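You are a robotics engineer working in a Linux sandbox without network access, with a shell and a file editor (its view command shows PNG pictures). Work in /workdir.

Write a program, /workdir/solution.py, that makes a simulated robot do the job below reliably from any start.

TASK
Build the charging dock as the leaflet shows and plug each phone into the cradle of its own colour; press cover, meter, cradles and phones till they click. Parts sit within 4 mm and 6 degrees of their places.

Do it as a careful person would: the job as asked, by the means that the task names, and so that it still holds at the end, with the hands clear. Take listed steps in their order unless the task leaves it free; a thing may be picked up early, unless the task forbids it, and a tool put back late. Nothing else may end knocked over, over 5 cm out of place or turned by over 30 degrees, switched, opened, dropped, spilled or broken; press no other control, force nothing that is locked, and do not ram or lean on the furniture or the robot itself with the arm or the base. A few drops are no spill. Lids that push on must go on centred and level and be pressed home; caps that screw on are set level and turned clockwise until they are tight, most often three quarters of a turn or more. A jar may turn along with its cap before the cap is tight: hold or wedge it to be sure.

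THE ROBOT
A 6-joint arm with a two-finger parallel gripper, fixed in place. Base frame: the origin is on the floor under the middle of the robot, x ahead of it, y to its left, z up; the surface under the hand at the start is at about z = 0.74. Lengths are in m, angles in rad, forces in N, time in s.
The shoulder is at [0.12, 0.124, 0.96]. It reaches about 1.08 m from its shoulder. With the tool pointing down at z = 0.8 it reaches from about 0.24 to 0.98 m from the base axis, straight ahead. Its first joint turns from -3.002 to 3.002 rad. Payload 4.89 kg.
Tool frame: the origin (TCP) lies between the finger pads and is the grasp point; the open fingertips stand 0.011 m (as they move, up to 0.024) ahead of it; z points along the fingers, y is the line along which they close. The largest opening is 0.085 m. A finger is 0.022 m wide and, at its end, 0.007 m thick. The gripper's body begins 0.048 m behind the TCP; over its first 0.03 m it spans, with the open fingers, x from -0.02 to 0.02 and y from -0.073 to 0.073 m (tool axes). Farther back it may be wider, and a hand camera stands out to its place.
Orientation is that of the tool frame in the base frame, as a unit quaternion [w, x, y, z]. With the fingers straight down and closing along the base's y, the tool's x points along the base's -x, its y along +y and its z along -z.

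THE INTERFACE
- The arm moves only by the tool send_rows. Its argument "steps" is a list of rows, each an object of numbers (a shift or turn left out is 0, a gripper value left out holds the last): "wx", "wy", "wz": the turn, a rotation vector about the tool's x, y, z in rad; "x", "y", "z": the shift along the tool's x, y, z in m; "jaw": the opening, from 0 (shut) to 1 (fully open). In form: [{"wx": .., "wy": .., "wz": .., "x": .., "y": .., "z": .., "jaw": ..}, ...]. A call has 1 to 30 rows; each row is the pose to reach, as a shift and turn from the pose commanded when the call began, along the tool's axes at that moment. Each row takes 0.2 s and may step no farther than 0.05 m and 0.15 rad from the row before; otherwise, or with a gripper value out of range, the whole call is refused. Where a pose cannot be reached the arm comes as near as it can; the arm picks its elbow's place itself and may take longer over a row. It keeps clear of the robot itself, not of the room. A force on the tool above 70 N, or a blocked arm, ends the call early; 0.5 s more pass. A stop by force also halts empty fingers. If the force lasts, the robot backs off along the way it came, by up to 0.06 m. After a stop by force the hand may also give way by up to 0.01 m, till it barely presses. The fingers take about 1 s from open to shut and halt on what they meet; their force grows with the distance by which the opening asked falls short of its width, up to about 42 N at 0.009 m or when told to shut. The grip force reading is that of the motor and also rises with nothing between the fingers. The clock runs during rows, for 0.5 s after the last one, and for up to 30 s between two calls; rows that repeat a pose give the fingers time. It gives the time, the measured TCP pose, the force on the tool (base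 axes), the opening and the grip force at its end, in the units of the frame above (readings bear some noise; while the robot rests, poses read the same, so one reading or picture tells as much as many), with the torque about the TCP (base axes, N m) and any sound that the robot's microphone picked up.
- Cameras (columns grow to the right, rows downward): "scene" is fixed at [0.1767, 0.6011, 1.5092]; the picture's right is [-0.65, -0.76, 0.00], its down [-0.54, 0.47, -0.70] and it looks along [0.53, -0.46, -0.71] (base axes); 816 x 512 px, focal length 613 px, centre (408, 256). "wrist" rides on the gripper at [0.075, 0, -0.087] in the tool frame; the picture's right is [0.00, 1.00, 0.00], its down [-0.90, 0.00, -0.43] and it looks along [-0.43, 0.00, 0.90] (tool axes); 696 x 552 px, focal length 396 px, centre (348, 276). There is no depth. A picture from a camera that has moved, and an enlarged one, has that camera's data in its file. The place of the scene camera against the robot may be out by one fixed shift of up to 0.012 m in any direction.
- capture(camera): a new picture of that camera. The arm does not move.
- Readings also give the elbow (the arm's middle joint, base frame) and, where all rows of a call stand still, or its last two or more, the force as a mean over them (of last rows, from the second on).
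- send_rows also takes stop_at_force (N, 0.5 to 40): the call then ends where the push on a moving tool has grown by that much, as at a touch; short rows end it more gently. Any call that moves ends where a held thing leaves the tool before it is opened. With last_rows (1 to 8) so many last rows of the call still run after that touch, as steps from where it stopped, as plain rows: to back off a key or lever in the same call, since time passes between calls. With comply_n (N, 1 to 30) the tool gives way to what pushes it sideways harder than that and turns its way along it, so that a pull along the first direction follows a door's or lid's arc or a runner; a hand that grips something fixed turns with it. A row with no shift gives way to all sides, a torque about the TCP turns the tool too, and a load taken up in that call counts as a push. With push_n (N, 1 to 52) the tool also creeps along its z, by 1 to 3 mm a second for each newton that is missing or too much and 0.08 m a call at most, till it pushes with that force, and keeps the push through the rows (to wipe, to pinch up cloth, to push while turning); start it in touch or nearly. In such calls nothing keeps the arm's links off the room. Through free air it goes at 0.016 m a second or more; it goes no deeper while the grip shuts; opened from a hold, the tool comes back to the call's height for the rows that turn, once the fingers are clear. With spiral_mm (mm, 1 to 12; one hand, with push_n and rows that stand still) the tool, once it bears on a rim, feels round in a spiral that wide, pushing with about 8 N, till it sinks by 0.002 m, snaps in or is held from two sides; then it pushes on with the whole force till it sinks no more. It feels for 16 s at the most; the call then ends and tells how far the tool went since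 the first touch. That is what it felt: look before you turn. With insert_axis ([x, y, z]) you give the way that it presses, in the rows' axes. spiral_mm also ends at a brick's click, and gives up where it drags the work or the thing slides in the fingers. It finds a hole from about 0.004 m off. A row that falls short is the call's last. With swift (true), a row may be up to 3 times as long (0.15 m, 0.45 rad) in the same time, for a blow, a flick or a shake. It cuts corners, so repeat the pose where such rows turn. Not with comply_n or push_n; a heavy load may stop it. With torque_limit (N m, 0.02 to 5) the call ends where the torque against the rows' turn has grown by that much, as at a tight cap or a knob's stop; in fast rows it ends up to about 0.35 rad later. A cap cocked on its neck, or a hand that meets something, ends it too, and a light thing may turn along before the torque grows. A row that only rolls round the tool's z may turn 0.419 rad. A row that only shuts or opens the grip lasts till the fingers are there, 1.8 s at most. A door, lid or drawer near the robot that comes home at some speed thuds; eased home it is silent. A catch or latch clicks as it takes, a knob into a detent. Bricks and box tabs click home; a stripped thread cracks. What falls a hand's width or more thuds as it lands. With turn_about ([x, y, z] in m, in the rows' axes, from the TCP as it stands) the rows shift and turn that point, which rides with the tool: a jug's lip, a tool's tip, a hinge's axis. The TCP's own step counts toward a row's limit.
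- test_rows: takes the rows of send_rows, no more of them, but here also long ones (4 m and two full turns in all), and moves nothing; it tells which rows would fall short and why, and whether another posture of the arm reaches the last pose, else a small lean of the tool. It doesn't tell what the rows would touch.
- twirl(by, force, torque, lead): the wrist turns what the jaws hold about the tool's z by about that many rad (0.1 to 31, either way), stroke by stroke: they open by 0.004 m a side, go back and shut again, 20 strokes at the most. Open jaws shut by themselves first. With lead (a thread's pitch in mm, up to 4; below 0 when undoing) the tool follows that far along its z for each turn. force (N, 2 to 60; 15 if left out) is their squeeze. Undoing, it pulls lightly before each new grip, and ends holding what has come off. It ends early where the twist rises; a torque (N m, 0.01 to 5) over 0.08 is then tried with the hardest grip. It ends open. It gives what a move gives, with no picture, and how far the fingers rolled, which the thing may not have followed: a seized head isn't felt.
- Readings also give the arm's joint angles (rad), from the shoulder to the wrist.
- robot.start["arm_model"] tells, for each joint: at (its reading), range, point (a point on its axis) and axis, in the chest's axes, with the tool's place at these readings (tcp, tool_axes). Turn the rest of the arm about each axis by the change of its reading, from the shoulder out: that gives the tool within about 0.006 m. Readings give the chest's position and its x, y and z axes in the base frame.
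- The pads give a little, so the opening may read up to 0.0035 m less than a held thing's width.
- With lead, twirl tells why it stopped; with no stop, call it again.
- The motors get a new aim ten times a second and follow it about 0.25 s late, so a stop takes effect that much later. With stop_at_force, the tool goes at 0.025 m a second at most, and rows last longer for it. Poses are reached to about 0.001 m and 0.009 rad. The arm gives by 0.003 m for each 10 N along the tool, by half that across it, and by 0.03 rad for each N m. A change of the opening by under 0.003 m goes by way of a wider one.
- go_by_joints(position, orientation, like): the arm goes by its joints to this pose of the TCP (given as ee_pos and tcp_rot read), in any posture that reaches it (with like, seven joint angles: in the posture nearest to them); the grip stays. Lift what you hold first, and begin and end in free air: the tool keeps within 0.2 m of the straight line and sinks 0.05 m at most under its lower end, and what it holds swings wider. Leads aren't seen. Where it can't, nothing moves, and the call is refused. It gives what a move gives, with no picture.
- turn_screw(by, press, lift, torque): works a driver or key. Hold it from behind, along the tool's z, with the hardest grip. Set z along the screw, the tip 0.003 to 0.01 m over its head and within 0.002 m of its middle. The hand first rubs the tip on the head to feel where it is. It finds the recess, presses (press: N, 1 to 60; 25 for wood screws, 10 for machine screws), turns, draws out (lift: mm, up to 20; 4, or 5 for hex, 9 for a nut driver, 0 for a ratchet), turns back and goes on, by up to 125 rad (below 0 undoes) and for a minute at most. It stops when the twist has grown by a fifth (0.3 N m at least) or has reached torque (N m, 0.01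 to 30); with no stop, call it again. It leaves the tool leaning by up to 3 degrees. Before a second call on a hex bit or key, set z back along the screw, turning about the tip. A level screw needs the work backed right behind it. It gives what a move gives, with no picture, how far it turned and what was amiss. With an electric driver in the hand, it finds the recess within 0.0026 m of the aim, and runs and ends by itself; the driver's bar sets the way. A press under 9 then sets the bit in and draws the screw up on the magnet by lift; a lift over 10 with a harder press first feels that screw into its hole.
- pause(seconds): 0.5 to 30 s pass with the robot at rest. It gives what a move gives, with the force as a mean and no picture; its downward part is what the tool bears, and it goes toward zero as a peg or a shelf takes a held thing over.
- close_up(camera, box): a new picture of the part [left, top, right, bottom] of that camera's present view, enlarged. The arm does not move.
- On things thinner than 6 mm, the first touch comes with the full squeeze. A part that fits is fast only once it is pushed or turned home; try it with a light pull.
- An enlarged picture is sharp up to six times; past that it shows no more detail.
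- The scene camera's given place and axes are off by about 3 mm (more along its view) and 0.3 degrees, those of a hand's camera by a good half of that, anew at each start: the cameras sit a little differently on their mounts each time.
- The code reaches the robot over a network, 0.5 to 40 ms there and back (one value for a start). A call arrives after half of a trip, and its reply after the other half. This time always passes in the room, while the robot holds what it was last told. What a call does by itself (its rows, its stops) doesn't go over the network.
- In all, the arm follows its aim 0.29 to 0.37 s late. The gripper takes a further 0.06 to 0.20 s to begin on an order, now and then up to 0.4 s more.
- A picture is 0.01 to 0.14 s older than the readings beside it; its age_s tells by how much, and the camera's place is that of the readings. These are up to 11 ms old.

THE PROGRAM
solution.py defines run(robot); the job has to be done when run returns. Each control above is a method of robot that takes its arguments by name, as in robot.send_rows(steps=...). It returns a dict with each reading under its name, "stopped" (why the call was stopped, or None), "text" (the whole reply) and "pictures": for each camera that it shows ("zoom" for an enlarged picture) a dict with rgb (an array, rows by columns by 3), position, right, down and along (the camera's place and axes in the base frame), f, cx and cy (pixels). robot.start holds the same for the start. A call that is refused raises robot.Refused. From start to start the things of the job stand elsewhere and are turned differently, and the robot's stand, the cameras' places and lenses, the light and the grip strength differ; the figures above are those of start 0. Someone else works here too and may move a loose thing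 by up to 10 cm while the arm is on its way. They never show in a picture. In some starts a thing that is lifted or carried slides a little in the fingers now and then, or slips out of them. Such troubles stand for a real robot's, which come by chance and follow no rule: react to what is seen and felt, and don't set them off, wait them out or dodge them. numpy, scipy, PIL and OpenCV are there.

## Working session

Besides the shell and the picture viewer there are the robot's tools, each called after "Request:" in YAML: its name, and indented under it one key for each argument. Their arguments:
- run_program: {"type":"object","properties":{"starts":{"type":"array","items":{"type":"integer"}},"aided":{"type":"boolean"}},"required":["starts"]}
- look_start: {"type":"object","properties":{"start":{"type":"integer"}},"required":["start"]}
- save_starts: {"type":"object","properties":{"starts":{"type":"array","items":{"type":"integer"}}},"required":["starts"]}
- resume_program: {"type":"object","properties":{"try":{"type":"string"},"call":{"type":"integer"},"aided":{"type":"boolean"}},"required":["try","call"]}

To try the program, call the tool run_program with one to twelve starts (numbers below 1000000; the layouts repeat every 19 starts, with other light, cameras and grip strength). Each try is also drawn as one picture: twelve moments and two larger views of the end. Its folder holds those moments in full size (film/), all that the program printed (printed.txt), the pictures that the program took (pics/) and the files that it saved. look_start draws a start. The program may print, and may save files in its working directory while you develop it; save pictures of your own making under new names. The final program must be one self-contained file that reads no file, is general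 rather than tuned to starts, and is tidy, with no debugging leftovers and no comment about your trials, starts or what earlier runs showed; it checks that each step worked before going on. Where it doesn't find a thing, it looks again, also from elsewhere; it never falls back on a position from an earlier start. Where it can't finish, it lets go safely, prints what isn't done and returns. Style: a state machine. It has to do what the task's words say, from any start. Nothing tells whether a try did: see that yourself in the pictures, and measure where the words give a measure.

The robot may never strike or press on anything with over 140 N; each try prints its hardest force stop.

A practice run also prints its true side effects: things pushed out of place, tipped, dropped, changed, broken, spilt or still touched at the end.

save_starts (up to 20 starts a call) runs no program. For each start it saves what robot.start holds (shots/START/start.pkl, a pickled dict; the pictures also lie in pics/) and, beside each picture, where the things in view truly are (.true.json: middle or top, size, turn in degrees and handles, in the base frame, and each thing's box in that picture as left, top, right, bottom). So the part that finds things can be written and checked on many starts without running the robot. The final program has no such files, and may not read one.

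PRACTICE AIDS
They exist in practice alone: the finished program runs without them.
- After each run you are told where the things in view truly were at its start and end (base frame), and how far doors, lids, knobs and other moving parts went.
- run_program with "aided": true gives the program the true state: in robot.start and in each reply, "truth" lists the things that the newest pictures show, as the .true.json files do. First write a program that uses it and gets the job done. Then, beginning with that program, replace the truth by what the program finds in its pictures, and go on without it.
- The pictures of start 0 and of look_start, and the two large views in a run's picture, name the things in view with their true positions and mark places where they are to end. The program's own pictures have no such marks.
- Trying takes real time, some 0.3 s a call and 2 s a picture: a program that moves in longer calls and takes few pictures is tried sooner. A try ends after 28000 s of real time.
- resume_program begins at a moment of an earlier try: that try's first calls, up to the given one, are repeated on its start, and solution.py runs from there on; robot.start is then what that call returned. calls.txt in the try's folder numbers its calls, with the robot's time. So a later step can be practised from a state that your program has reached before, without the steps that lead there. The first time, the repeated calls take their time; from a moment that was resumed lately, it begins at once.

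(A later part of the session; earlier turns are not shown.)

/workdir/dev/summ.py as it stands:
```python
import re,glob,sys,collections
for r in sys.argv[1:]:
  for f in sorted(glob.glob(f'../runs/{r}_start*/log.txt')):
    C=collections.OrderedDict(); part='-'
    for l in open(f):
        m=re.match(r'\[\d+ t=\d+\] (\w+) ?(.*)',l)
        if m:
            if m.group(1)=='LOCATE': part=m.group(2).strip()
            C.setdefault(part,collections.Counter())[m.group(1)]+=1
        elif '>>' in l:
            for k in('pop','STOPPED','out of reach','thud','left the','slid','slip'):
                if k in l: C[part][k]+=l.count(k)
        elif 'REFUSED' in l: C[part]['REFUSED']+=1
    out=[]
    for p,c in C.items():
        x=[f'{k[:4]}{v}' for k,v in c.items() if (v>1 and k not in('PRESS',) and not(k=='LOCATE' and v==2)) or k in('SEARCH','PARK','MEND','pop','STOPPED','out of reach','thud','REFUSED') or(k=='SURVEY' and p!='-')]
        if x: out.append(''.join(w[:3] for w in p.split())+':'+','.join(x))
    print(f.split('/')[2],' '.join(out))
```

Request:
run_program:
  starts: [47,48,49,50,51,52,53,54,55,56]
  aided: true

```text
start 47: the program ran to its end; ended at 678 s after 458 calls; force stops 0; side effects: none; picture: runs/021_start47/film.png
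truly, at the start (base frame, m): dock base middle [0.427, 0.284, 0.752], turned 0.0 degrees; power module middle [0.384, 0.176, 0.754], turned 37.0 degrees; divider middle [0.512, -0.048, 0.787], turned -29.0 degrees; divider middle [0.542, -0.065, 0.787], turned -29.0 degrees; divider middle [0.57, -0.08, 0.787], turned -29.0 degrees; divider middle [0.598, -0.096, 0.787], turned -29.0 degrees; divider middle [0.624, -0.11, 0.787], turned -29.0 degrees; divider middle [0.651, -0.126, 0.787], turned -29.0 degrees; module cover middle [0.699, 0.142, 0.756], turned 125.0 degrees; current meter middle [0.393, -0.036, 0.748], turned 167.0 degrees; red cradle middle [0.48, 0.114, 0.756], turned -14.0 degrees; red mended phone middle [0.54, 0.419, 0.821], turned 179.0 degrees; yellow cradle middle [0.698, 0.493, 0.756], turned -172.0 degrees; yellow mended phone middle [0.62, 0.418, 0.822], turned 179.0 degrees; green cradle middle [0.555, 0.073, 0.756], turned -142.0 degrees; green mended phone middle [0.46, 0.42, 0.821], turned 179.0 degrees
truly, at the end (base frame, m): dock base middle [0.426, 0.283, 0.752], turned 0.0 degrees; divider middle [0.286, 0.281, 0.788], turned 1.0 degrees; divider middle [0.325, 0.282, 0.788], turned 0.0 degrees; divider middle [0.367, 0.282, 0.789], turned 0.0 degrees; divider middle [0.409, 0.282, 0.789], turned 0.0 degrees; divider middle [0.451, 0.283, 0.789], turned 0.0 degrees; divider middle [0.495, 0.284, 0.79], turned 0.0 degrees; module cover middle [0.544, 0.284, 0.778], turned 0.0 degrees; current meter middle [0.544, 0.284, 0.794], turned 0.0 degrees; red cradle middle [0.307, 0.282, 0.77], turned 0.0 degrees; red mended phone middle [0.306, 0.282, 0.838], turned 1.0 degrees; yellow cradle middle [0.349, 0.282, 0.771], turned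 -180.0 degrees; yellow mended phone middle [0.348, 0.282, 0.839], turned 0.0 degrees; green cradle middle [0.391, 0.282, 0.771], turned 0.0 degrees; green mended phone middle [0.39, 0.282, 0.839], turned 0.0 degrees; blue cradle middle [0.433, 0.283, 0.771], turned 1.0 degrees
The dock is built and the phones are plugged in.

start 48: the program ran to its end; ended at 791 s after 529 calls; force stops 0; side effects: none; picture: runs/021_start48/film.png
truly, at the start (base frame, m): dock base middle [0.54, 0.245, 0.753], turned -90.0 degrees; power module middle [0.732, 0.135, 0.756], turned 113.0 degrees; divider middle [0.422, -0.069, 0.786], turned 4.0 degrees; divider middle [0.457, -0.066, 0.786], turned 4.0 degrees; divider middle [0.489, -0.064, 0.786], turned 4.0 degrees; divider middle [0.518, -0.062, 0.787], turned 4.0 degrees; divider middle [0.55, -0.06, 0.787], turned 4.0 degrees; divider middle [0.582, -0.058, 0.787], turned 4.0 degrees; module cover middle [0.65, 0.252, 0.756], turned -7.0 degrees; current meter middle [0.734, 0.005, 0.75], turned 38.0 degrees; red cradle middle [0.675, 0.354, 0.756], turned -76.0 degrees; red mended phone middle [0.573, 0.496, 0.822], turned 170.0 degrees; yellow cradle middle [0.355, 0.319, 0.754], turned -167.0 degrees; yellow mended phone middle [0.651, 0.482, 0.822], turned 170.0 degrees; green cradle middle [0.4, 0.216, 0.754], turned -56.0 degrees; green mended phone middle [0.494, 0.511, 0.822], turned 170.0 degrees
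truly, at the end (base frame, m): dock base middle [0.539, 0.245, 0.753], turned -90.0 degrees; divider middle [0.538, 0.175, 0.79], turned 90.0 degrees; divider middle [0.539, 0.217, 0.79], turned 90.0 degrees; divider middle [0.539, 0.259, 0.79], turned 90.0 degrees; divider middle [0.54, 0.303, 0.79], turned 90.0 degrees; divider middle [0.539, 0.34, 0.79], turned 90.0 degrees; divider middle [0.539, 0.382, 0.79], turned 90.0 degrees; module cover middle [0.539, 0.127, 0.778], turned -91.0 degrees; current meter middle [0.539, 0.127, 0.794], turned -91.0 degrees; red cradle middle [0.539, 0.364, 0.772], turned -90.0 degrees; red mended phone middle [0.573, 0.497, 0.822], turned 170.0 degrees; yellow cradle middle [0.539, 0.322, 0.772], turned 90.0 degrees; yellow mended phone middle [0.539, 0.322, 0.84], turned -90.0 degrees; green cradle middle [0.539, 0.28, 0.772], turned -90.0 degrees; green mended phone middle [0.539, 0.28, 0.84], turned -90.0 degrees; blue cradle middle [0.539, 0.238, 0.772], turned -90.0 degrees
Not done: red phone

start 49: the program ran to its end; ended at 706 s after 491 calls; force stops 0; side effects: none; picture: runs/021_start49/film.png
truly, at the start (base frame, m): dock base middle [0.569, 0.177, 0.752], turned 83.0 degrees; power module middle [0.819, 0.011, 0.756], turned 84.0 degrees; divider middle [0.477, -0.15, 0.785], turned 16.0 degrees; divider middle [0.511, -0.141, 0.786], turned 16.0 degrees; divider middle [0.542, -0.132, 0.786], turned 16.0 degrees; divider middle [0.57, -0.125, 0.786], turned 16.0 degrees; divider middle [0.6, -0.116, 0.787], turned 16.0 degrees; divider middle [0.631, -0.107, 0.787], turned 16.0 degrees; module cover middle [0.732, -0.037, 0.756], turned 75.0 degrees; current meter middle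 [0.561, -0.28, 0.748], turned 8.0 degrees; red cradle middle [0.804, 0.21, 0.756], turned -153.0 degrees; red mended phone middle [0.625, 0.438, 0.821], turned -177.0 degrees; yellow cradle middle [0.691, 0.156, 0.756], turned -161.0 degrees; yellow mended phone middle [0.705, 0.442, 0.822], turned -177.0 degrees; green cradle middle [0.816, 0.107, 0.756], turned -26.0 degrees; green mended phone middle [0.545, 0.433, 0.821], turned -177.0 degrees
truly, at the end (base frame, m): dock base middle [0.567, 0.177, 0.752], turned 82.0 degrees; divider middle [0.576, 0.247, 0.789], turned 82.0 degrees; divider middle [0.57, 0.205, 0.789], turned 82.0 degrees; divider middle [0.565, 0.166, 0.789], turned 82.0 degrees; divider middle [0.559, 0.121, 0.789], turned 82.0 degrees; divider middle [0.553, 0.081, 0.789], turned 82.0 degrees; divider middle [0.548, 0.039, 0.789], turned -98.0 degrees; module cover middle [0.583, 0.295, 0.777], turned 82.0 degrees; current meter middle [0.582, 0.295, 0.793], turned 82.0 degrees; red cradle middle [0.551, 0.06, 0.771], turned -98.0 degrees; red mended phone middle [0.55, 0.06, 0.839], turned 82.0 degrees; yellow cradle middle [0.557, 0.101, 0.771], turned -98.0 degrees; yellow mended phone middle [0.555, 0.101, 0.839], turned 82.0 degrees; green cradle middle [0.562, 0.143, 0.771], turned -98.0 degrees; green mended phone middle [0.561, 0.143, 0.839], turned 82.0 degrees; blue cradle middle [0.568, 0.184, 0.771], turned -98.0 degrees
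The dock is built and the phones are plugged in.

start 50: the program ran to its end; ended at 649 s after 457 calls; force stops 0; side effects: none; picture: runs/021_start50/film.png
truly, at the start (base frame, m): dock base middle [0.5, 0.17, 0.752], turned 66.0 degrees; power module middle [0.823, 0.023, 0.756], turned -51.0 degrees; divider middle [0.506, -0.098, 0.786], turned 8.0 degrees; divider middle [0.541, -0.093, 0.786], turned 8.0 degrees; divider middle [0.573, -0.089, 0.786], turned 8.0 degrees; divider middle [0.601, -0.084, 0.786], turned 8.0 degrees; divider middle [0.633, -0.08, 0.787], turned 8.0 degrees; divider middle [0.664, -0.075, 0.787], turned 8.0 degrees; module cover middle [0.771, -0.204, 0.755], turned 57.0 degrees; current meter middle [0.815, 0.142, 0.75], turned -12.0 degrees; red cradle middle [0.692, 0.244, 0.756], turned 17.0 degrees; red mended phone middle [0.68, 0.46, 0.822], turned -180.0 degrees; yellow cradle middle [0.477, 0.444, 0.754], turned -159.0 degrees; yellow mended phone middle [0.76, 0.46, 0.822], turned -180.0 degrees; green cradle middle [0.805, 0.253, 0.756], turned -23.0 degrees; green mended phone middle [0.6, 0.46, 0.822], turned -180.0 degrees
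truly, at the end (base frame, m): dock base middle [0.5, 0.17, 0.752], turned 66.0 degrees; divider middle [0.528, 0.231, 0.789], turned 66.0 degrees; divider middle [0.51, 0.193, 0.789], turned 66.0 degrees; divider middle [0.492, 0.156, 0.789], turned 66.0 degrees; divider middle [0.475, 0.116, 0.789], turned 66.0 degrees; divider middle [0.458, 0.078, 0.788], turned 66.0 degrees; divider middle [0.441, 0.04, 0.788], turned 66.0 degrees; module cover middle [0.548, 0.277, 0.778], turned 66.0 degrees; current meter middle [0.548, 0.277, 0.794], turned 66.0 degrees; red cradle middle [0.45, 0.062, 0.77], turned 65.0 degrees; red mended phone middle [0.45, 0.061, 0.838], turned 66.0 degrees; yellow cradle middle [0.468, 0.1, 0.771], turned 66.0 degrees; yellow mended phone middle [0.467, 0.099, 0.839], turned 66.0 degrees; green cradle middle [0.485, 0.138, 0.771], turned -114.0 degrees; green mended phone middle [0.485, 0.138, 0.839], turned 66.0 degrees; blue cradle middle [0.502, 0.176, 0.771], turned 66.0 degrees
The dock is built and the phones are plugged in.

start 51: the program ran to its end; ended at 693 s after 478 calls; force stops 0; side effects: none; picture: runs/021_start51/film.png
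truly, at the start (base frame, m): dock base middle [0.64, 0.095, 0.753], turned -90.0 degrees; power module middle [0.508, -0.016, 0.754], turned -115.0 degrees; divider middle [0.552, -0.198, 0.787], turned 14.0 degrees; divider middle [0.586, -0.19, 0.787], turned 14.0 degrees; divider middle [0.617, -0.183, 0.787], turned 14.0 degrees; divider middle [0.648, -0.175, 0.787], turned 14.0 degrees; divider middle [0.676, -0.168, 0.787], turned 14.0 degrees; divider middle [0.707, -0.161, 0.787], turned 14.0 degrees; module cover middle [0.837, -0.131, 0.756], turned -39.0 degrees; current meter middle [0.741, 0.055, 0.75], turned 87.0 degrees; red cradle middle [0.791, 0.132, 0.756], turned -123.0 degrees; red mended phone middle [0.624, 0.379, 0.821], turned 167.0 degrees; yellow cradle middle [0.742, 0.279, 0.756], turned -94.0 degrees; yellow mended phone middle [0.702, 0.362, 0.822], turned 167.0 degrees; green cradle middle [0.837, -0.008, 0.756], turned 166.0 degrees; green mended phone middle [0.546, 0.397, 0.821], turned 167.0 degrees
truly, at the end (base frame, m): dock base middle [0.639, 0.095, 0.753], turned -90.0 degrees; divider middle [0.639, 0.025, 0.79], turned -90.0 degrees; divider middle [0.639, 0.07, 0.79], turned -90.0 degrees; divider middle [0.639, 0.109, 0.79], turned -89.0 degrees; divider middle [0.639, 0.151, 0.79], turned 90.0 degrees; divider middle [0.639, 0.19, 0.79], turned 90.0 degrees; divider middle [0.639, 0.238, 0.79], turned 90.0 degrees; module cover middle [0.639, -0.023, 0.778], turned -90.0 degrees; current meter middle [0.639, -0.023, 0.794], turned -90.0 degrees; red cradle middle [0.639, 0.214, 0.772], turned -90.0 degrees; red mended phone middle [0.639, 0.214, 0.84], turned -90.0 degrees; yellow cradle middle [0.639, 0.172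, 0.772], turned -90.0 degrees; yellow mended phone middle [0.639, 0.172, 0.84], turned -90.0 degrees; green cradle middle [0.639, 0.13, 0.772], turned 90.0 degrees; green mended phone middle [0.639, 0.13, 0.84], turned -90.0 degrees; blue cradle middle [0.639, 0.088, 0.772], turned -90.0 degrees
The dock is built and the phones are plugged in.

start 52: the program ran to its end; ended at 675 s after 453 calls; force stops 0; side effects: none; picture: runs/021_start52/film.png
truly, at the start (base frame, m): dock base middle [0.64, 0.195, 0.753], turned -90.0 degrees; power module middle [0.482, 0.202, 0.754], turned -161.0 degrees; divider middle [0.506, -0.125, 0.786], turned -1.0 degrees; divider middle [0.542, -0.126, 0.786], turned -1.0 degrees; divider middle [0.573, -0.127, 0.786], turned -1.0 degrees; divider middle [0.602, -0.128, 0.786], turned -1.0 degrees; divider middle [0.634, -0.128, 0.787], turned -1.0 degrees; divider middle [0.666, -0.129, 0.787], turned -1.0 degrees; module cover middle [0.764, -0.002, 0.756], turned -58.0 degrees; current meter middle [0.499, 0.098, 0.748], turned 48.0 degrees; red cradle middle [0.8, 0.2, 0.756], turned -86.0 degrees; red mended phone middle [0.616, 0.497, 0.821], turned 163.0 degrees; yellow cradle middle [0.82, 0.124, 0.756], turned 51.0 degrees; yellow mended phone middle [0.693, 0.474, 0.822], turned 163.0 degrees; green cradle middle [0.561, 0.386, 0.756], turned -91.0 degrees; green mended phone middle [0.539, 0.52, 0.821], turned 163.0 degrees
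truly, at the end (base frame, m): dock base middle [0.639, 0.195, 0.753], turned -90.0 degrees; divider middle [0.639, 0.125, 0.79], turned -90.0 degrees; divider middle [0.639, 0.167, 0.79], turned 90.0 degrees; divider middle [0.639, 0.209, 0.79], turned 90.0 degrees; divider middle [0.639, 0.253, 0.79], turned 90.0 degrees; divider middle [0.639, 0.293, 0.79], turned 90.0 degrees; divider middle [0.639, 0.335, 0.79], turned 90.0 degrees; module cover middle [0.639, 0.077, 0.778], turned -90.0 degrees; current meter middle [0.639, 0.077, 0.794], turned -89.0 degrees; red cradle middle [0.639, 0.314, 0.772], turned -90.0 degrees; red mended phone middle [0.639, 0.314, 0.84], turned -90.0 degrees; yellow cradle middle [0.639, 0.272, 0.772], turned 90.0 degrees; yellow mended phone middle [0.639, 0.272, 0.84], turned -90.0 degrees; green cradle middle [0.639, 0.23, 0.772], turned -90.0 degrees; green mended phone middle [0.639, 0.23, 0.84], turned -90.0 degrees; blue cradle middle [0.639, 0.188, 0.772], turned -90.0 degrees
The dock is built and the phones are plugged in.

start 53: the program ran to its end; ended at 383 s after 178 calls; force stops 0; side effects: none; picture: runs/021_start53/film.png
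truly, at the start (base frame, m): dock base middle [0.59, 0.095, 0.753], turned -90.0 degrees; power module middle [0.749, 0.036, 0.756], turned -149.0 degrees; divider middle [0.415, -0.227, 0.785], turned 2.0 degrees; divider middle [0.45, -0.225, 0.785], turned 2.0 degrees; divider middle [0.482, -0.224, 0.786], turned 2.0 degrees; divider middle [0.511, -0.223, 0.786], turned 2.0 degrees; divider middle [0.543, -0.222, 0.787], turned 2.0 degrees; divider middle [0.575, -0.221, 0.787], turned 2.0 degrees; module cover middle [0.731, -0.066, 0.756], turned -71.0 degrees; current meter middle [0.461, 0.11, 0.748], turned 59.0 degrees; red cradle middle [0.681, 0.129, 0.756], turned 175.0 degrees; red mended phone middle [0.644, 0.37, 0.822], turned -178.0 degrees; yellow cradle middle [0.717, 0.249, 0.756], turned -108.0 degrees; yellow mended phone middle [0.724, 0.373, 0.822], turned -178.0 degrees; green cradle middle [0.388, 0.091, 0.754], turned 150.0 degrees; green mended phone middle [0.564, 0.368, 0.822], turned -178.0 degrees
truly, at the end (base frame, m): dock base middle [0.59, 0.095, 0.753], turned -90.0 degrees; power module middle [0.59, -0.023, 0.768], turned -90.0 degrees; divider middle [0.415, -0.227, 0.785], turned 2.0 degrees; divider middle [0.45, -0.225, 0.785], turned 2.0 degrees; divider middle [0.482, -0.224, 0.786], turned 2.0 degrees; divider middle [0.511, -0.223, 0.786], turned 2.0 degrees; divider middle [0.543, -0.222, 0.787], turned 2.0 degrees; divider middle [0.575, -0.221, 0.787], turned 2.0 degrees; module cover middle [0.59, -0.023, 0.778], turned -90.0 degrees; current meter middle [0.461, 0.11, 0.748], turned 59.0 degrees; red cradle middle [0.681, 0.129, 0.756], turned 175.0 degrees; red mended phone middle [0.644, 0.37, 0.822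], turned -178.0 degrees; yellow cradle middle [0.717, 0.249, 0.756], turned -108.0 degrees; yellow mended phone middle [0.724, 0.373, 0.822], turned -178.0 degrees; green cradle middle [0.388, 0.091, 0.754], turned 150.0 degrees; green mended phone middle [0.564, 0.368, 0.822], turned -178.0 degrees
Not done: meter, purple cradle, blue cradle, green cradle, yellow cradle, red cradle, divider 1, divider 2, divider 3, divider 4, divider 5, divider 6, purple phone, blue phone, green phone, yellow phone, red phone

start 54: the program ran to its end; ended at 657 s after 471 calls; force stops 0; side effects: none; picture: runs/021_start54/film.png
truly, at the start (base frame, m): dock base middle [0.627, 0.026, 0.752], turned -167.0 degrees; power module middle [0.654, 0.32, 0.756], turned 30.0 degrees; divider middle [0.564, -0.172, 0.786], turned -13.0 degrees; divider middle [0.599, -0.18, 0.786], turned -13.0 degrees; divider middle [0.63, -0.187, 0.786], turned -13.0 degrees; divider middle [0.658, -0.193, 0.786], turned -13.0 degrees; divider middle [0.689, -0.2, 0.787], turned -13.0 degrees; divider middle [0.72, -0.207, 0.787], turned -13.0 degrees; module cover middle [0.836, -0.238, 0.755], turned 83.0 degrees; current meter middle [0.877, -0.151, 0.75], turned -75.0 degrees; red cradle middle [0.878, 0.216, 0.756], turned -173.0 degrees; red mended phone middle [0.688, 0.456, 0.822], turned -171.0 degrees; yellow cradle middle [0.835, 0.313, 0.756], turned 95.0 degrees; yellow mended phone middle [0.767, 0.469, 0.822], turned -171.0 degrees; green cradle middle [0.855, 0.102, 0.756], turned -153.0 degrees; green mended phone middle [0.609, 0.444, 0.822], turned -171.0 degrees
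truly, at the end (base frame, m): dock base middle [0.626, 0.026, 0.752], turned -167.0 degrees; divider middle [0.759, 0.058, 0.79], turned 13.0 degrees; divider middle [0.719, 0.048, 0.79], turned 13.0 degrees; divider middle [0.678, 0.038, 0.789], turned 13.0 degrees; divider middle [0.639, 0.029, 0.789], turned 13.0 degrees; divider middle [0.596, 0.019, 0.789], turned 13.0 degrees; divider middle [0.558, 0.009, 0.789], turned 13.0 degrees; module cover middle [0.511, -0.001, 0.776], turned -167.0 degrees; current meter middle [0.511, -0.001, 0.792], turned -167.0 degrees; red cradle middle [0.742, 0.054, 0.772], turned -167.0 degrees; red mended phone middle [0.742, 0.054, 0.84], turned -167.0 degrees; yellow cradle middle [0.701, 0.044, 0.772], turned 13.0 degrees; yellow mended phone middle [0.701, 0.044, 0.84], turned -167.0 degrees; green cradle middle [0.66, 0.034, 0.771], turned -167.0 degrees; green mended phone middle [0.66, 0.034, 0.84], turned -166.0 degrees; blue cradle middle [0.619, 0.025, 0.771], turned 13.0 degrees
The dock is built and the phones are plugged in.

start 55: the program ran to its end; ended at 705 s after 481 calls; force stops 0; side effects: none; picture: runs/021_start55/film.png
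truly, at the start (base frame, m): dock base middle [0.445, 0.062, 0.752], turned 178.0 degrees; power module middle [0.642, 0.013, 0.756], turned 0.0 degrees; divider middle [0.514, -0.11, 0.787], turned -12.0 degrees; divider middle [0.548, -0.117, 0.787], turned -12.0 degrees; divider middle [0.58, -0.124, 0.787], turned -12.0 degrees; divider middle [0.611, -0.131, 0.787], turned -12.0 degrees; divider middle [0.639, -0.137, 0.787], turned -12.0 degrees; divider middle [0.671, -0.144, 0.787], turned -12.0 degrees; module cover middle [0.725, 0.045, 0.756], turned -84.0 degrees; current meter middle [0.736, -0.045, 0.75], turned -151.0 degrees; red cradle middle [0.519, 0.378, 0.756], turned -2.0 degrees; red mended phone middle [0.632, 0.496, 0.822], turned 179.0 degrees; yellow cradle middle [0.746, 0.367, 0.756], turned -154.0 degrees; yellow mended phone middle [0.712, 0.494, 0.822], turned 179.0 degrees; green cradle middle [0.664, 0.186, 0.756], turned -103.0 degrees; green mended phone middle [0.552, 0.498, 0.822], turned 179.0 degrees
truly, at the end (base frame, m): dock base middle [0.444, 0.062, 0.752], turned 178.0 degrees; divider middle [0.581, 0.057, 0.79], turned -2.0 degrees; divider middle [0.539, 0.059, 0.79], turned -2.0 degrees; divider middle [0.497, 0.06, 0.789], turned -2.0 degrees; divider middle [0.456, 0.062, 0.789], turned -2.0 degrees; divider middle [0.416, 0.064, 0.789], turned -2.0 degrees; divider middle [0.374, 0.064, 0.789], turned -2.0 degrees; module cover middle [0.326, 0.067, 0.776], turned 178.0 degrees; current meter middle [0.326, 0.067, 0.792], turned 178.0 degrees; red cradle middle [0.563, 0.057, 0.772], turned 178.0 degrees; red mended phone middle [0.562, 0.057, 0.84], turned 177.0 degrees; yellow cradle middle [0.521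, 0.059, 0.772], turned -2.0 degrees; yellow mended phone middle [0.52, 0.059, 0.84], turned 178.0 degrees; green cradle middle [0.479, 0.061, 0.771], turned 178.0 degrees; green mended phone middle [0.478, 0.061, 0.84], turned 178.0 degrees; blue cradle middle [0.437, 0.062, 0.771], turned -2.0 degrees
The dock is built and the phones are plugged in.

start 56: the program ran to its end; ended at 632 s after 458 calls; force stops 0; side effects: none; picture: runs/021_start56/film.png
truly, at the start (base frame, m): dock base middle [0.54, 0.195, 0.753], turned -90.0 degrees; power module middle [0.706, 0.064, 0.756], turned -179.0 degrees; divider middle [0.461, -0.027, 0.787], turned 2.0 degrees; divider middle [0.496, -0.026, 0.787], turned 2.0 degrees; divider middle [0.528, -0.025, 0.787], turned 2.0 degrees; divider middle [0.56, -0.024, 0.787], turned 2.0 degrees; divider middle [0.589, -0.023, 0.787], turned 2.0 degrees; divider middle [0.621, -0.022, 0.787], turned 2.0 degrees; module cover middle [0.632, -0.184, 0.755], turned -43.0 degrees; current meter middle [0.725, -0.097, 0.75], turned -66.0 degrees; red cradle middle [0.716, 0.264, 0.756], turned 135.0 degrees; red mended phone middle [0.583, 0.502, 0.822], turned -174.0 degrees; yellow cradle middle [0.362, 0.387, 0.754], turned 16.0 degrees; yellow mended phone middle [0.663, 0.51, 0.822], turned -174.0 degrees; green cradle middle [0.723, 0.181, 0.756], turned -91.0 degrees; green mended phone middle [0.503, 0.494, 0.822], turned -174.0 degrees
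truly, at the end (base frame, m): dock base middle [0.539, 0.195, 0.753], turned -90.0 degrees; divider middle [0.539, 0.332, 0.79], turned 90.0 degrees; divider middle [0.54, 0.293, 0.79], turned 90.0 degrees; divider middle [0.54, 0.251, 0.79], turned 90.0 degrees; divider middle [0.539, 0.209, 0.79], turned 90.0 degrees; divider middle [0.539, 0.167, 0.79], turned 90.0 degrees; divider middle [0.54, 0.122, 0.79], turned -90.0 degrees; module cover middle [0.539, 0.077, 0.778], turned -90.0 degrees; current meter middle [0.539, 0.077, 0.794], turned -90.0 degrees; red cradle middle [0.539, 0.314, 0.772], turned 90.0 degrees; red mended phone middle [0.539, 0.314, 0.84], turned -90.0 degrees; yellow cradle middle [0.539, 0.272, 0.772], turned -90.0 degrees; yellow mended phone middle [0.539, 0.272, 0.84], turned -90.0 degrees; green cradle middle [0.539, 0.23, 0.772], turned -90.0 degrees; green mended phone middle [0.539, 0.23, 0.84], turned -90.0 degrees; blue cradle middle [0.539, 0.188, 0.772], turned -90.0 degrees
The dock is built and the phones are plugged in.
```

```bash
cd /workdir/dev && python summ.py 021; grep -h RESULT ../runs/021_*/log.txt | head -100
```

```text
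021_start47 purpho:pop1,MEND1
021_start48 grepho:pop1,MEND1 redpho:STOP1,left2,SEAR1,SURV3
021_start49 grepho:pop1,MEND1 redpho:pop1,MEND1
021_start50 purcra:GRAS2,PARK1,STOP1 yelpho:pop1,MEND1
021_start51 met:pop1,MEND1 blupho:pop1,MEND1 yelpho:pop1,MEND1
021_start52 met:pop1,MEND1 purpho:pop1,MEND1 yelpho:pop1,MEND1 redpho:pop1,MEND1
021_start53 cov:SURV1 met:SEAR1,SURV2
021_start54 redcra:LOCA3,GRAS2,SEAR1 div2:AIM2 purpho:pop1,MEND1 blupho:pop1,MEND1 grepho:pop1,MEND1
021_start55 met:LOCA3,GRAS2,SEAR1 blupho:pop1,MEND1 grepho:pop1,MEND1 redpho:pop1,MEND1
021_start56 blupho:pop1,MEND1
  RESULT meter touch snap 1 pop 0 [-3.7 -0.5 15.1]
  RESULT phone touch snap 1 pop 1 [-2.1 -0.3 10.1]
  RESULT phone fast snap 1 pop 0 [-0.6 -1. 8.3]
  RESULT phone light snap 1 pop 0 [-0.1 -0.5 4.5]
  RESULT phone touch snap 1 pop 0 [-0.6 1.4 15.8]
  RESULT phone fast snap 1 pop 0 [-0.9 -0.2 9.1]
  RESULT meter touch-early snap 1 pop 0 [-0.8 -0.6 -0.6]
  RESULT phone light snap 1 pop 0 [-1.7 -0.4 4.1]
  RESULT phone touch snap 1 pop 0 [-1.6 -0.2 12.8]
  RESULT phone fast snap 1 pop 1 [-2.9 0.2 11.8]
  RESULT phone light snap 1 pop 0 [-0. -0.1 1.6]
  RESULT meter light snap 1 pop 0 [ 1.5 -1. 0.1]
  RESULT phone light snap 1 pop 0 [0.3 0.8 2.6]
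  RESULT phone touch snap 1 pop 0 [-1.1 1.3 14.5]
  RESULT phone fast snap 1 pop 1 [-2.2 0.1 7.1]
  RESULT phone light snap 1 pop 0 [-0.7 -0.6 2.6]
  RESULT phone touch snap 1 pop 1 [-3.4 0.9 11.1]
  RESULT meter light snap 1 pop 0 [-1.1 -0.6 2.5]
  RESULT phone fast snap 1 pop 0 [-1.6 -0.5 10.3]
  RESULT phone light snap 1 pop 0 [-0.2 0.1 4.4]
  RESULT phone touch snap 1 pop 0 [-2.8 -0.7 15.4]
  RESULT phone fast snap 1 pop 1 [-0.4 -1. 10.6]
  RESULT phone light snap 1 pop 0 [-0.3 -0.4 4.4]
  RESULT meter fast snap 1 pop 1 [-2.2 3.7 9.3]
  RESULT phone touch snap 1 pop 0 [-0.9 1.3 10. ]
  RESULT phone fast snap 1 pop 1 [-2.5 0.1 8.6]
  RESULT phone light snap 1 pop 0 [-0.5 -1.4 2.6]
  RESULT phone touch snap 1 pop 1 [-4.4 -0.7 14.1]
  RESULT phone fast snap 1 pop 0 [-0.5 0.3 11.2]
  RESULT meter fast snap 1 pop 1 [-3.5 0.5 12.2]
  RESULT phone touch snap 1 pop 1 [-1.3 -0.7 13.2]
  RESULT phone fast snap 1 pop 0 [-3.6 0.1 13.5]
  RESULT phone light snap 1 pop 0 [-1.6 1.3 5.1]
  RESULT phone touch snap 1 pop 1 [-0.7 -0.7 12.7]
  RESULT phone fast snap 1 pop 1 [-0.6 -0.9 13.2]
  RESULT meter light snap 1 pop 0 [1.7 1.4 1.5]
  RESULT phone light snap 1 pop 1 [-0.6 0.6 1.4]
  RESULT phone touch snap 1 pop 1 [-0.9 1.2 11.1]
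  RESULT phone fast snap 1 pop 1 [-1.2 1.3 12.2]
  RESULT phone light snap 1 pop 0 [-0.1 -0.7 0.5]
  RESULT phone touch snap 1 pop 0 [-2.4 0.3 12.3]
  RESULT meter light snap 1 pop 0 [ 0. -1. 2.1]
  RESULT phone light snap 1 pop 0 [-0.7 1. 0. ]
  RESULT phone touch snap 1 pop 1 [-1.9 -0.4 15.5]
  RESULT phone fast snap 1 pop 1 [-0.8 1.8 13.4]
  RESULT phone light snap 1 pop 0 [0.1 0.7 2.3]
  RESULT phone touch snap 1 pop 1 [-0.7 -1.5 12.9]
  RESULT meter touch snap 1 pop 0 [ 0.8 -2. 6.6]
  RESULT phone light snap 1 pop 0 [-0.6 -0.9 4.9]
  RESULT phone touch snap 1 pop 1 [-3.9 0.9 12.8]
  RESULT phone fast snap 1 pop 0 [-0.8 -1.1 12.3]
  RESULT phone light snap 1 pop 0 [ 1. -1.3 2.6]
  RESULT phone touch snap 1 pop 0 [-1.4 -0.9 14.4]
```

```bash
cd /workdir/dev && wc -l src/*.py && cat src/10_geometry.py src/20_shapes.py
```

```text
  106 src/10_geometry.py
  202 src/20_shapes.py
  258 src/30_vision.py
  157 src/40_arm.py
  261 src/50_bench.py
  378 src/60_job.py
 1362 total
"""Builds the charging dock and plugs in the phones.

Every part is found with the wrist camera, gripped, measured again in the hand,
lined up over its seat, felt in and pressed home.  Lengths are in metres.
"""
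import itertools
import math
from collections import Counter
from dataclasses import dataclass, field
from enum import Enum, auto
from functools import cached_property, lru_cache, partial

import cv2
import numpy as np
from scipy.ndimage import gaussian_filter1d, uniform_filter1d
from scipy.optimize import linear_sum_assignment
from scipy.spatial.transform import Rotation

MM = 1e-3
DEG = math.pi / 180
UP = np.array([0.0, 0.0, 1.0])
HALF_TURN = np.diag([-1.0, -1.0, 1.0, 1.0])


# ---------------------------------------------------------------- geometry

def pose(shift=(0, 0, 0), turn=(0, 0, 0)):
    """A 4x4 pose from a shift and a rotation vector."""
    T = np.eye(4)
    T[:3, :3] = cv2.Rodrigues(np.array(turn, float))[0]
    T[:3, 3] = shift
    return T


def upright(x, y, z, yaw):
    return pose((x, y, z), (0, 0, yaw))


def inverse(T):
    out = np.eye(4)
    out[:3, :3] = T[:3, :3].T
    out[:3, 3] = -T[:3, :3].T @ T[:3, 3]
    return out


def apply(T, points):
    return np.asarray(points, float) @ T[:3, :3].T + T[:3, 3]


def shifted(T, shift):
    """The pose moved along the base axes."""
    out = T.copy()
    out[:3, 3] += shift
    return out


def rotvec(T):
    return Rotation.from_matrix(T[:3, :3]).as_rotvec()


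def twist(T):
    return np.concatenate([T[:3, 3], rotvec(T)])


def yaw_of(T):
    return math.atan2(T[1, 0], T[0, 0])


def wrap(angle):
    return (angle + math.pi) % (2 * math.pi) - math.pi


def unit(v):
    return v / np.linalg.norm(v, axis=-1, keepdims=True)


class Box:
    """An oriented box, given by a frame and two opposite corners in it."""

    def __init__(self, frame, low, high):
        low, high = np.array(low, float), np.array(high, float)
        self.frame = frame @ pose((low + high) / 2)
        self.back = inverse(self.frame)
        self.half = np.abs(high - low) / 2

    def local(self, points):
        """The points in the box's axes, one row for each axis."""
        return self.back[:3, :3] @ np.reshape(points, (-1, 3)).T + self.back[:3, 3:]

    def distance(self, points):
        beyond = np.abs(self.local(points)) - self.half[:, None]
        return np.linalg.norm(np.maximum(beyond, 0), axis=0) + np.minimum(beyond.max(0), 0)

    def hides(self, eye, points):
        """Which of the points lie behind the box as seen from the eye."""
        start = self.local(eye)
        ray = self.local(points) - start + 1e-12
        a, b = (-self.half[:, None] - start) / ray, (self.half[:, None] - start) / ray
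        enter, leave = np.minimum(a, b).max(0), np.maximum(a, b).min(0)
        return ((enter < leave) & (enter < 0.995) & (leave > 0)).reshape(points.shape[:-1])

    def surface(self, spacing):
        axes = [np.linspace(-h, h, max(2, math.ceil(2 * h / spacing) + 1)) for h in self.half]
        grid = np.stack(np.meshgrid(*axes), -1).reshape(-1, 3)
        return apply(self.frame, grid[(np.abs(grid) > self.half - 1e-9).any(1)])



# ---------------------------------------------------------------- the parts

@dataclass
class Edges:
    """Points on the straight edges of a thing, with the two faces that meet at each and the number of its line."""
    points: np.ndarray
    tangents: np.ndarray
    faces: np.ndarray
    line: np.ndarray

    @classmethod
    def of(cls, *groups):
        """From groups of lines, each given as its two ends (mm) and the normals of its faces."""
        rows = []
        for k, (a, b, faces) in enumerate(itertools.chain(*groups)):
            span = np.subtract(b, a)
            count = int(np.clip(np.linalg.norm(span) / 3, 3, 20))
            rows += [(point * MM, unit(span), faces, k) for point in np.linspace(a, b, count)]
        return cls(*map(np.array, zip(*rows)))

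    def joined(self, other, frame):
        """These edges together with those of a thing that stands at frame."""
        turn = frame[:3, :3].T
        moved = (apply(frame, other.points), other.tangents @ turn, other.faces @ turn, other.line + self.line[-1] + 1)
        return Edges(*map(np.concatenate, zip((self.points, self.tangents, self.faces, self.line), moved)))


def rectangle(x, y, width, length, z=0.0, trim=1.0, on_sides=False):
    """The four sides of a level rectangle (mm), on a top face or at the foot of the walls."""
    lines = []
    for sign in (1, -1):
        u, v = width / 2, length / 2
        for a, b, wall in (((x - u + trim, y + sign * v, z), (x + u - trim, y + sign * v, z), (0, sign, 0)),
                           ((x + sign * u, y - v + trim, z), (x + sign * u, y + v - trim, z), (sign, 0, 0))):
            lines.append((a, b, (wall, wall) if on_sides else (UP, UP)))
    return lines


def block(width, length, height, trim):
    return rectangle(0, 0, width, length, 0, trim) + rectangle(0, 0, width, length, -height, trim, True)


def plate(thickness, width, height, trim, inset):
    """The edges of an upright plate (mm); its rounded rim shows them a little inside its size."""
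    lines = []
    for side in (1, -1):
        x, v, face = side * thickness / 2, width / 2 - inset, (side, 0, 0)
        lines.append(((x, trim - v, -inset), (x, v - trim, -inset), (face, UP)))
        lines.append(((x, trim - v, inset - height), (x, v - trim, inset - height), (face, face)))
        for end in (1, -1):
            lines.append(((x, end * v, -trim), (x, end * v, trim - height), (face, (0, end, 0))))
    return lines


class Marks:
    """Points (mm) of a thing that show a tone, or must not, while one face looks at the camera and another doesn't."""

    def __init__(self, tone, points, face=UP, averted=(0, 0, 0), wanted=True):
        self.tone, self.wanted = tone, wanted
        self.points = np.array(points, float) * MM
        self.face, self.averted = (np.broadcast_to(np.array(n, float), self.points.shape) for n in (face, averted))


def dots(xs, ys, zs=(0,)):
    return list(itertools.product(xs, ys, zs))


def halo(tone, size, gap):
    """Marks just outside a block's silhouette, where its own tone must have ended."""
    half, axes, rows = np.array(size) / 2, np.eye(3), []
    for i, j, k in itertools.permutations(range(3)):
        for a, b in itertools.product((1, -1), repeat=2):
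            for share in np.linspace(-0.6, 0.6, 1 + math.ceil(size[k] / 50)):
                edge = (a * axes[i] + b * axes[j] + share * axes[k] - UP) * half
                rows.append((edge + gap * (0.5 * a * axes[i] + b * axes[j]), a * axes[i], b * axes[j]))
    return Marks(tone, *zip(*rows), wanted=False)


@dataclass(eq=False)
class Kind:
    """A kind of thing.  Its frame lies in the middle of its top face; its front is at -y."""
    size: np.ndarray
    edges: Edges
    marks: list
    symmetric: bool = False
    grip_depth: float = 0.0
    sink: float = 0.0
    hover: float = 52 * MM
    play: float = 1.2 * MM
    clicks: bool = False
    least_merit: float = 0.6

    @property
    def height(self):
        return self.size[2]

    def box(self, frame, margin=0.0):
        u, v = self.size[:2] / 2 + margin
        return Box(frame, (-u, -v, -self.height), (u, v, margin))


def mm(*lengths):
    return np.array(lengths) * MM


OWN = None
COLOURS = ("purple", "blue", "green", "yellow", "red")
BAY_X = [49 - 42 * i for i in range(5)]
SLOT_X = [70 - 42 * i for i in range(6)]
MODULE_X = 118
TAB_Y = -50.5

DOCK = Kind(
    mm(305, 116, 22),
    Edges.of(rectangle(0, 0, 305, 116, trim=9), rectangle(MODULE_X, 0, 41, 57),
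             *[rectangle(x, 0, 22.8, 84.8) for x in BAY_X],
             *[rectangle(x, TAB_Y, 22, 9, 0.45) for x in BAY_X],
             *[rectangle(x, 0, 4.9, 70.9) for x in SLOT_X]),
    [Marks(colour, dots((x, x - 6, x + 6), [TAB_Y])) for colour, x in zip(COLOURS, BAY_X)])
MODULE = Kind(
    mm(40, 56, 28),
    Edges.of(rectangle(0, 0, 40, 56, -0.7, 4), rectangle(0, 0, 40, 56, -27.3, 4, True),
             rectangle(0, -16.1, 28.9, 9.4, 0.1)),
    [Marks("yellow", dots((0, -6, 6, -11, 11), (-16, -14, -18))),
     Marks("pale", dots((-16, -8, 0, 8, 16), (-7, 24)) + dots((-17, 17), (3, 13))),
     Marks("yellow", dots((-18, 18), [-16]) + dots((-10, 0, 10), (-25, -8)), wanted=False)],
    grip_depth=13 * MM, sink=10 * MM)
COVER = Kind(
    mm(48, 64, 28),
    Edges.of(block(48, 64, 28, 6), rectangle(0, 0, 31, 45), rectangle(0, -27.2, 30, 5, 0.6)),
    [Marks("orange", dots((0, -6, 6, -12, 12), [-27.2])),
     Marks("pale", dots((-20, 20), (-18, -6, 6, 18)) + dots((-12, 0, 12), [27])),
     Marks("orange", dots((-20, 20), [-25]) + dots((-10, 0, 10), (-36, -18)), wanted=False)],
    grip_depth=18 * MM, sink=18 * MM, clicks=True)
METER = Kind(
    mm(30, 44, 16),
    Edges.of(rectangle(0, 0, 29.8, 43.4, -0.7, 4), rectangle(0, 0, 29.8, 43.4, -15.3, 4, True),
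             rectangle(0, 6.15, 23.7, 22, 0.3)),
    [Marks("red", dots((0, -1.5, 1.5), [-12.7]) + dots([0], (-11.2, -14.2))),
     Marks("red", dots((-8, 8), (-17, -9)) + dots([0], (-21, -5)), wanted=False),
     Marks("pale", dots((-8, 0, 8), (-2, 6.3, 14.5)))],
    grip_depth=6.5 * MM, sink=7.5 * MM, clicks=True)
CRADLE = Kind(
    mm(22, 84, 28),
    Edges.of(block(22, 84, 28, 3), rectangle(0, 0, 10, 73.6)),
    [Marks(OWN, dots((8, -8), (0, -19, 19, -38, 38))), halo(OWN, (22, 84, 28), 5)],
    symmetric=True, grip_depth=15 * MM, sink=6 * MM, clicks=True)
DIVIDER = Kind(
    mm(4, 70, 80),
    Edges.of(plate(4, 70, 80, 9, 0.3)),
    [Marks("pale", dots([0], (0, -12, 12, -24, 24), [-1]))],
    symmetric=True, grip_depth=26 * MM, sink=14 * MM)
PHONE = Kind(
    mm(8.4, 72, 148),
    Edges.of(plate(7.8, 72, 148, 11, 1.2)),
    [Marks(OWN, dots([0], (0, -12, 12, -24, 24), [-1])),
     Marks(OWN, dots([4], (10, 18, 26), (-12, -20, -28)), face=(1, 0, 0)),
     Marks(OWN, dots([-4], (-10, -18, -26), (-12, -20, -28)), face=(-1, 0, 0), wanted=False)],
    grip_depth=30 * MM, sink=20 * MM, hover=100 * MM, play=2.5 * MM, clicks=True, least_merit=0.5)


def rack(length, width, height):
    rim = dots(np.linspace(-0.46, 0.46, 9) * length, (4 - width / 2, width / 2 - 4))
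    ends = dots((5 - length / 2, length / 2 - 5), np.linspace(-0.3, 0.3, 4) * width)
    marks = [Marks("olive", rim + ends), halo("olive", (length, width, height), 5)]
    return Kind(mm(length, width, height), Edges.of(block(length, width, height, 10)), marks, symmetric=True)


DIVIDER_RACK = rack(188.5, 88.4, 22)
DIVIDER_SLOTS = [pose(mm(32 * (i - 2.5), 0, 63)) for i in range(6)]
PHONE_RACK = rack(210, 94, 35)
PHONE_SLOTS = [pose(mm(40 * (i - 2), 0, 119)) for i in range(5)]


class LeaningBoard(Kind):
    """The leaflet's board.  Its frame lies over its foot, as high as its top; it leans toward +x."""
    LEAN = 30 * DEG

    @classmethod
    def spot(cls, right, up):
        """A point of the sheet (mm), counted from the middle of its lower edge."""
        return up * math.sin(cls.LEAN), -right, (up - 333) * math.cos(cls.LEAN)

    def box(self, frame, margin=0.0):
        sheet = frame @ pose((0, 0, -self.height), (0, self.LEAN, 0))
        return Box(sheet, (-margin, -0.212 - margin, 0), (0.015, 0.212 + margin, 0.335))


def leaflet():
    spot, faces = LeaningBoard.spot, (UP, UP)
    rows = [(-201, 201, 7), (-201, 201, 95), (-201, 201, 183), (79, 190, 25), (79, 190, 71)]
    columns = [(-201.5, 8, 182), (-67.2, 8, 182), (67.2, 8, 182), (201.5, 8, 182), (74, 30, 66), (195, 30, 66)]
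    edges = Edges.of([(spot(a, up), spot(b, up), faces) for a, b, up in rows],
                     [(spot(right, a), spot(right, b), faces) for right, a, b in columns])
    bars = [Marks(colour, [spot(88 + 17.5 * i, up) for up in (48, 39, 57)]) for i, colour in enumerate(COLOURS[:0:-1])]
    paper = Marks("pale", [spot(right, up) for right in (-190, -75, -60, 60, 190) for up in (16, 81)])
    return LeaningBoard(mm(167, 420, 288), edges, [*bars, paper], least_merit=0.4)


BOARD = leaflet()
```

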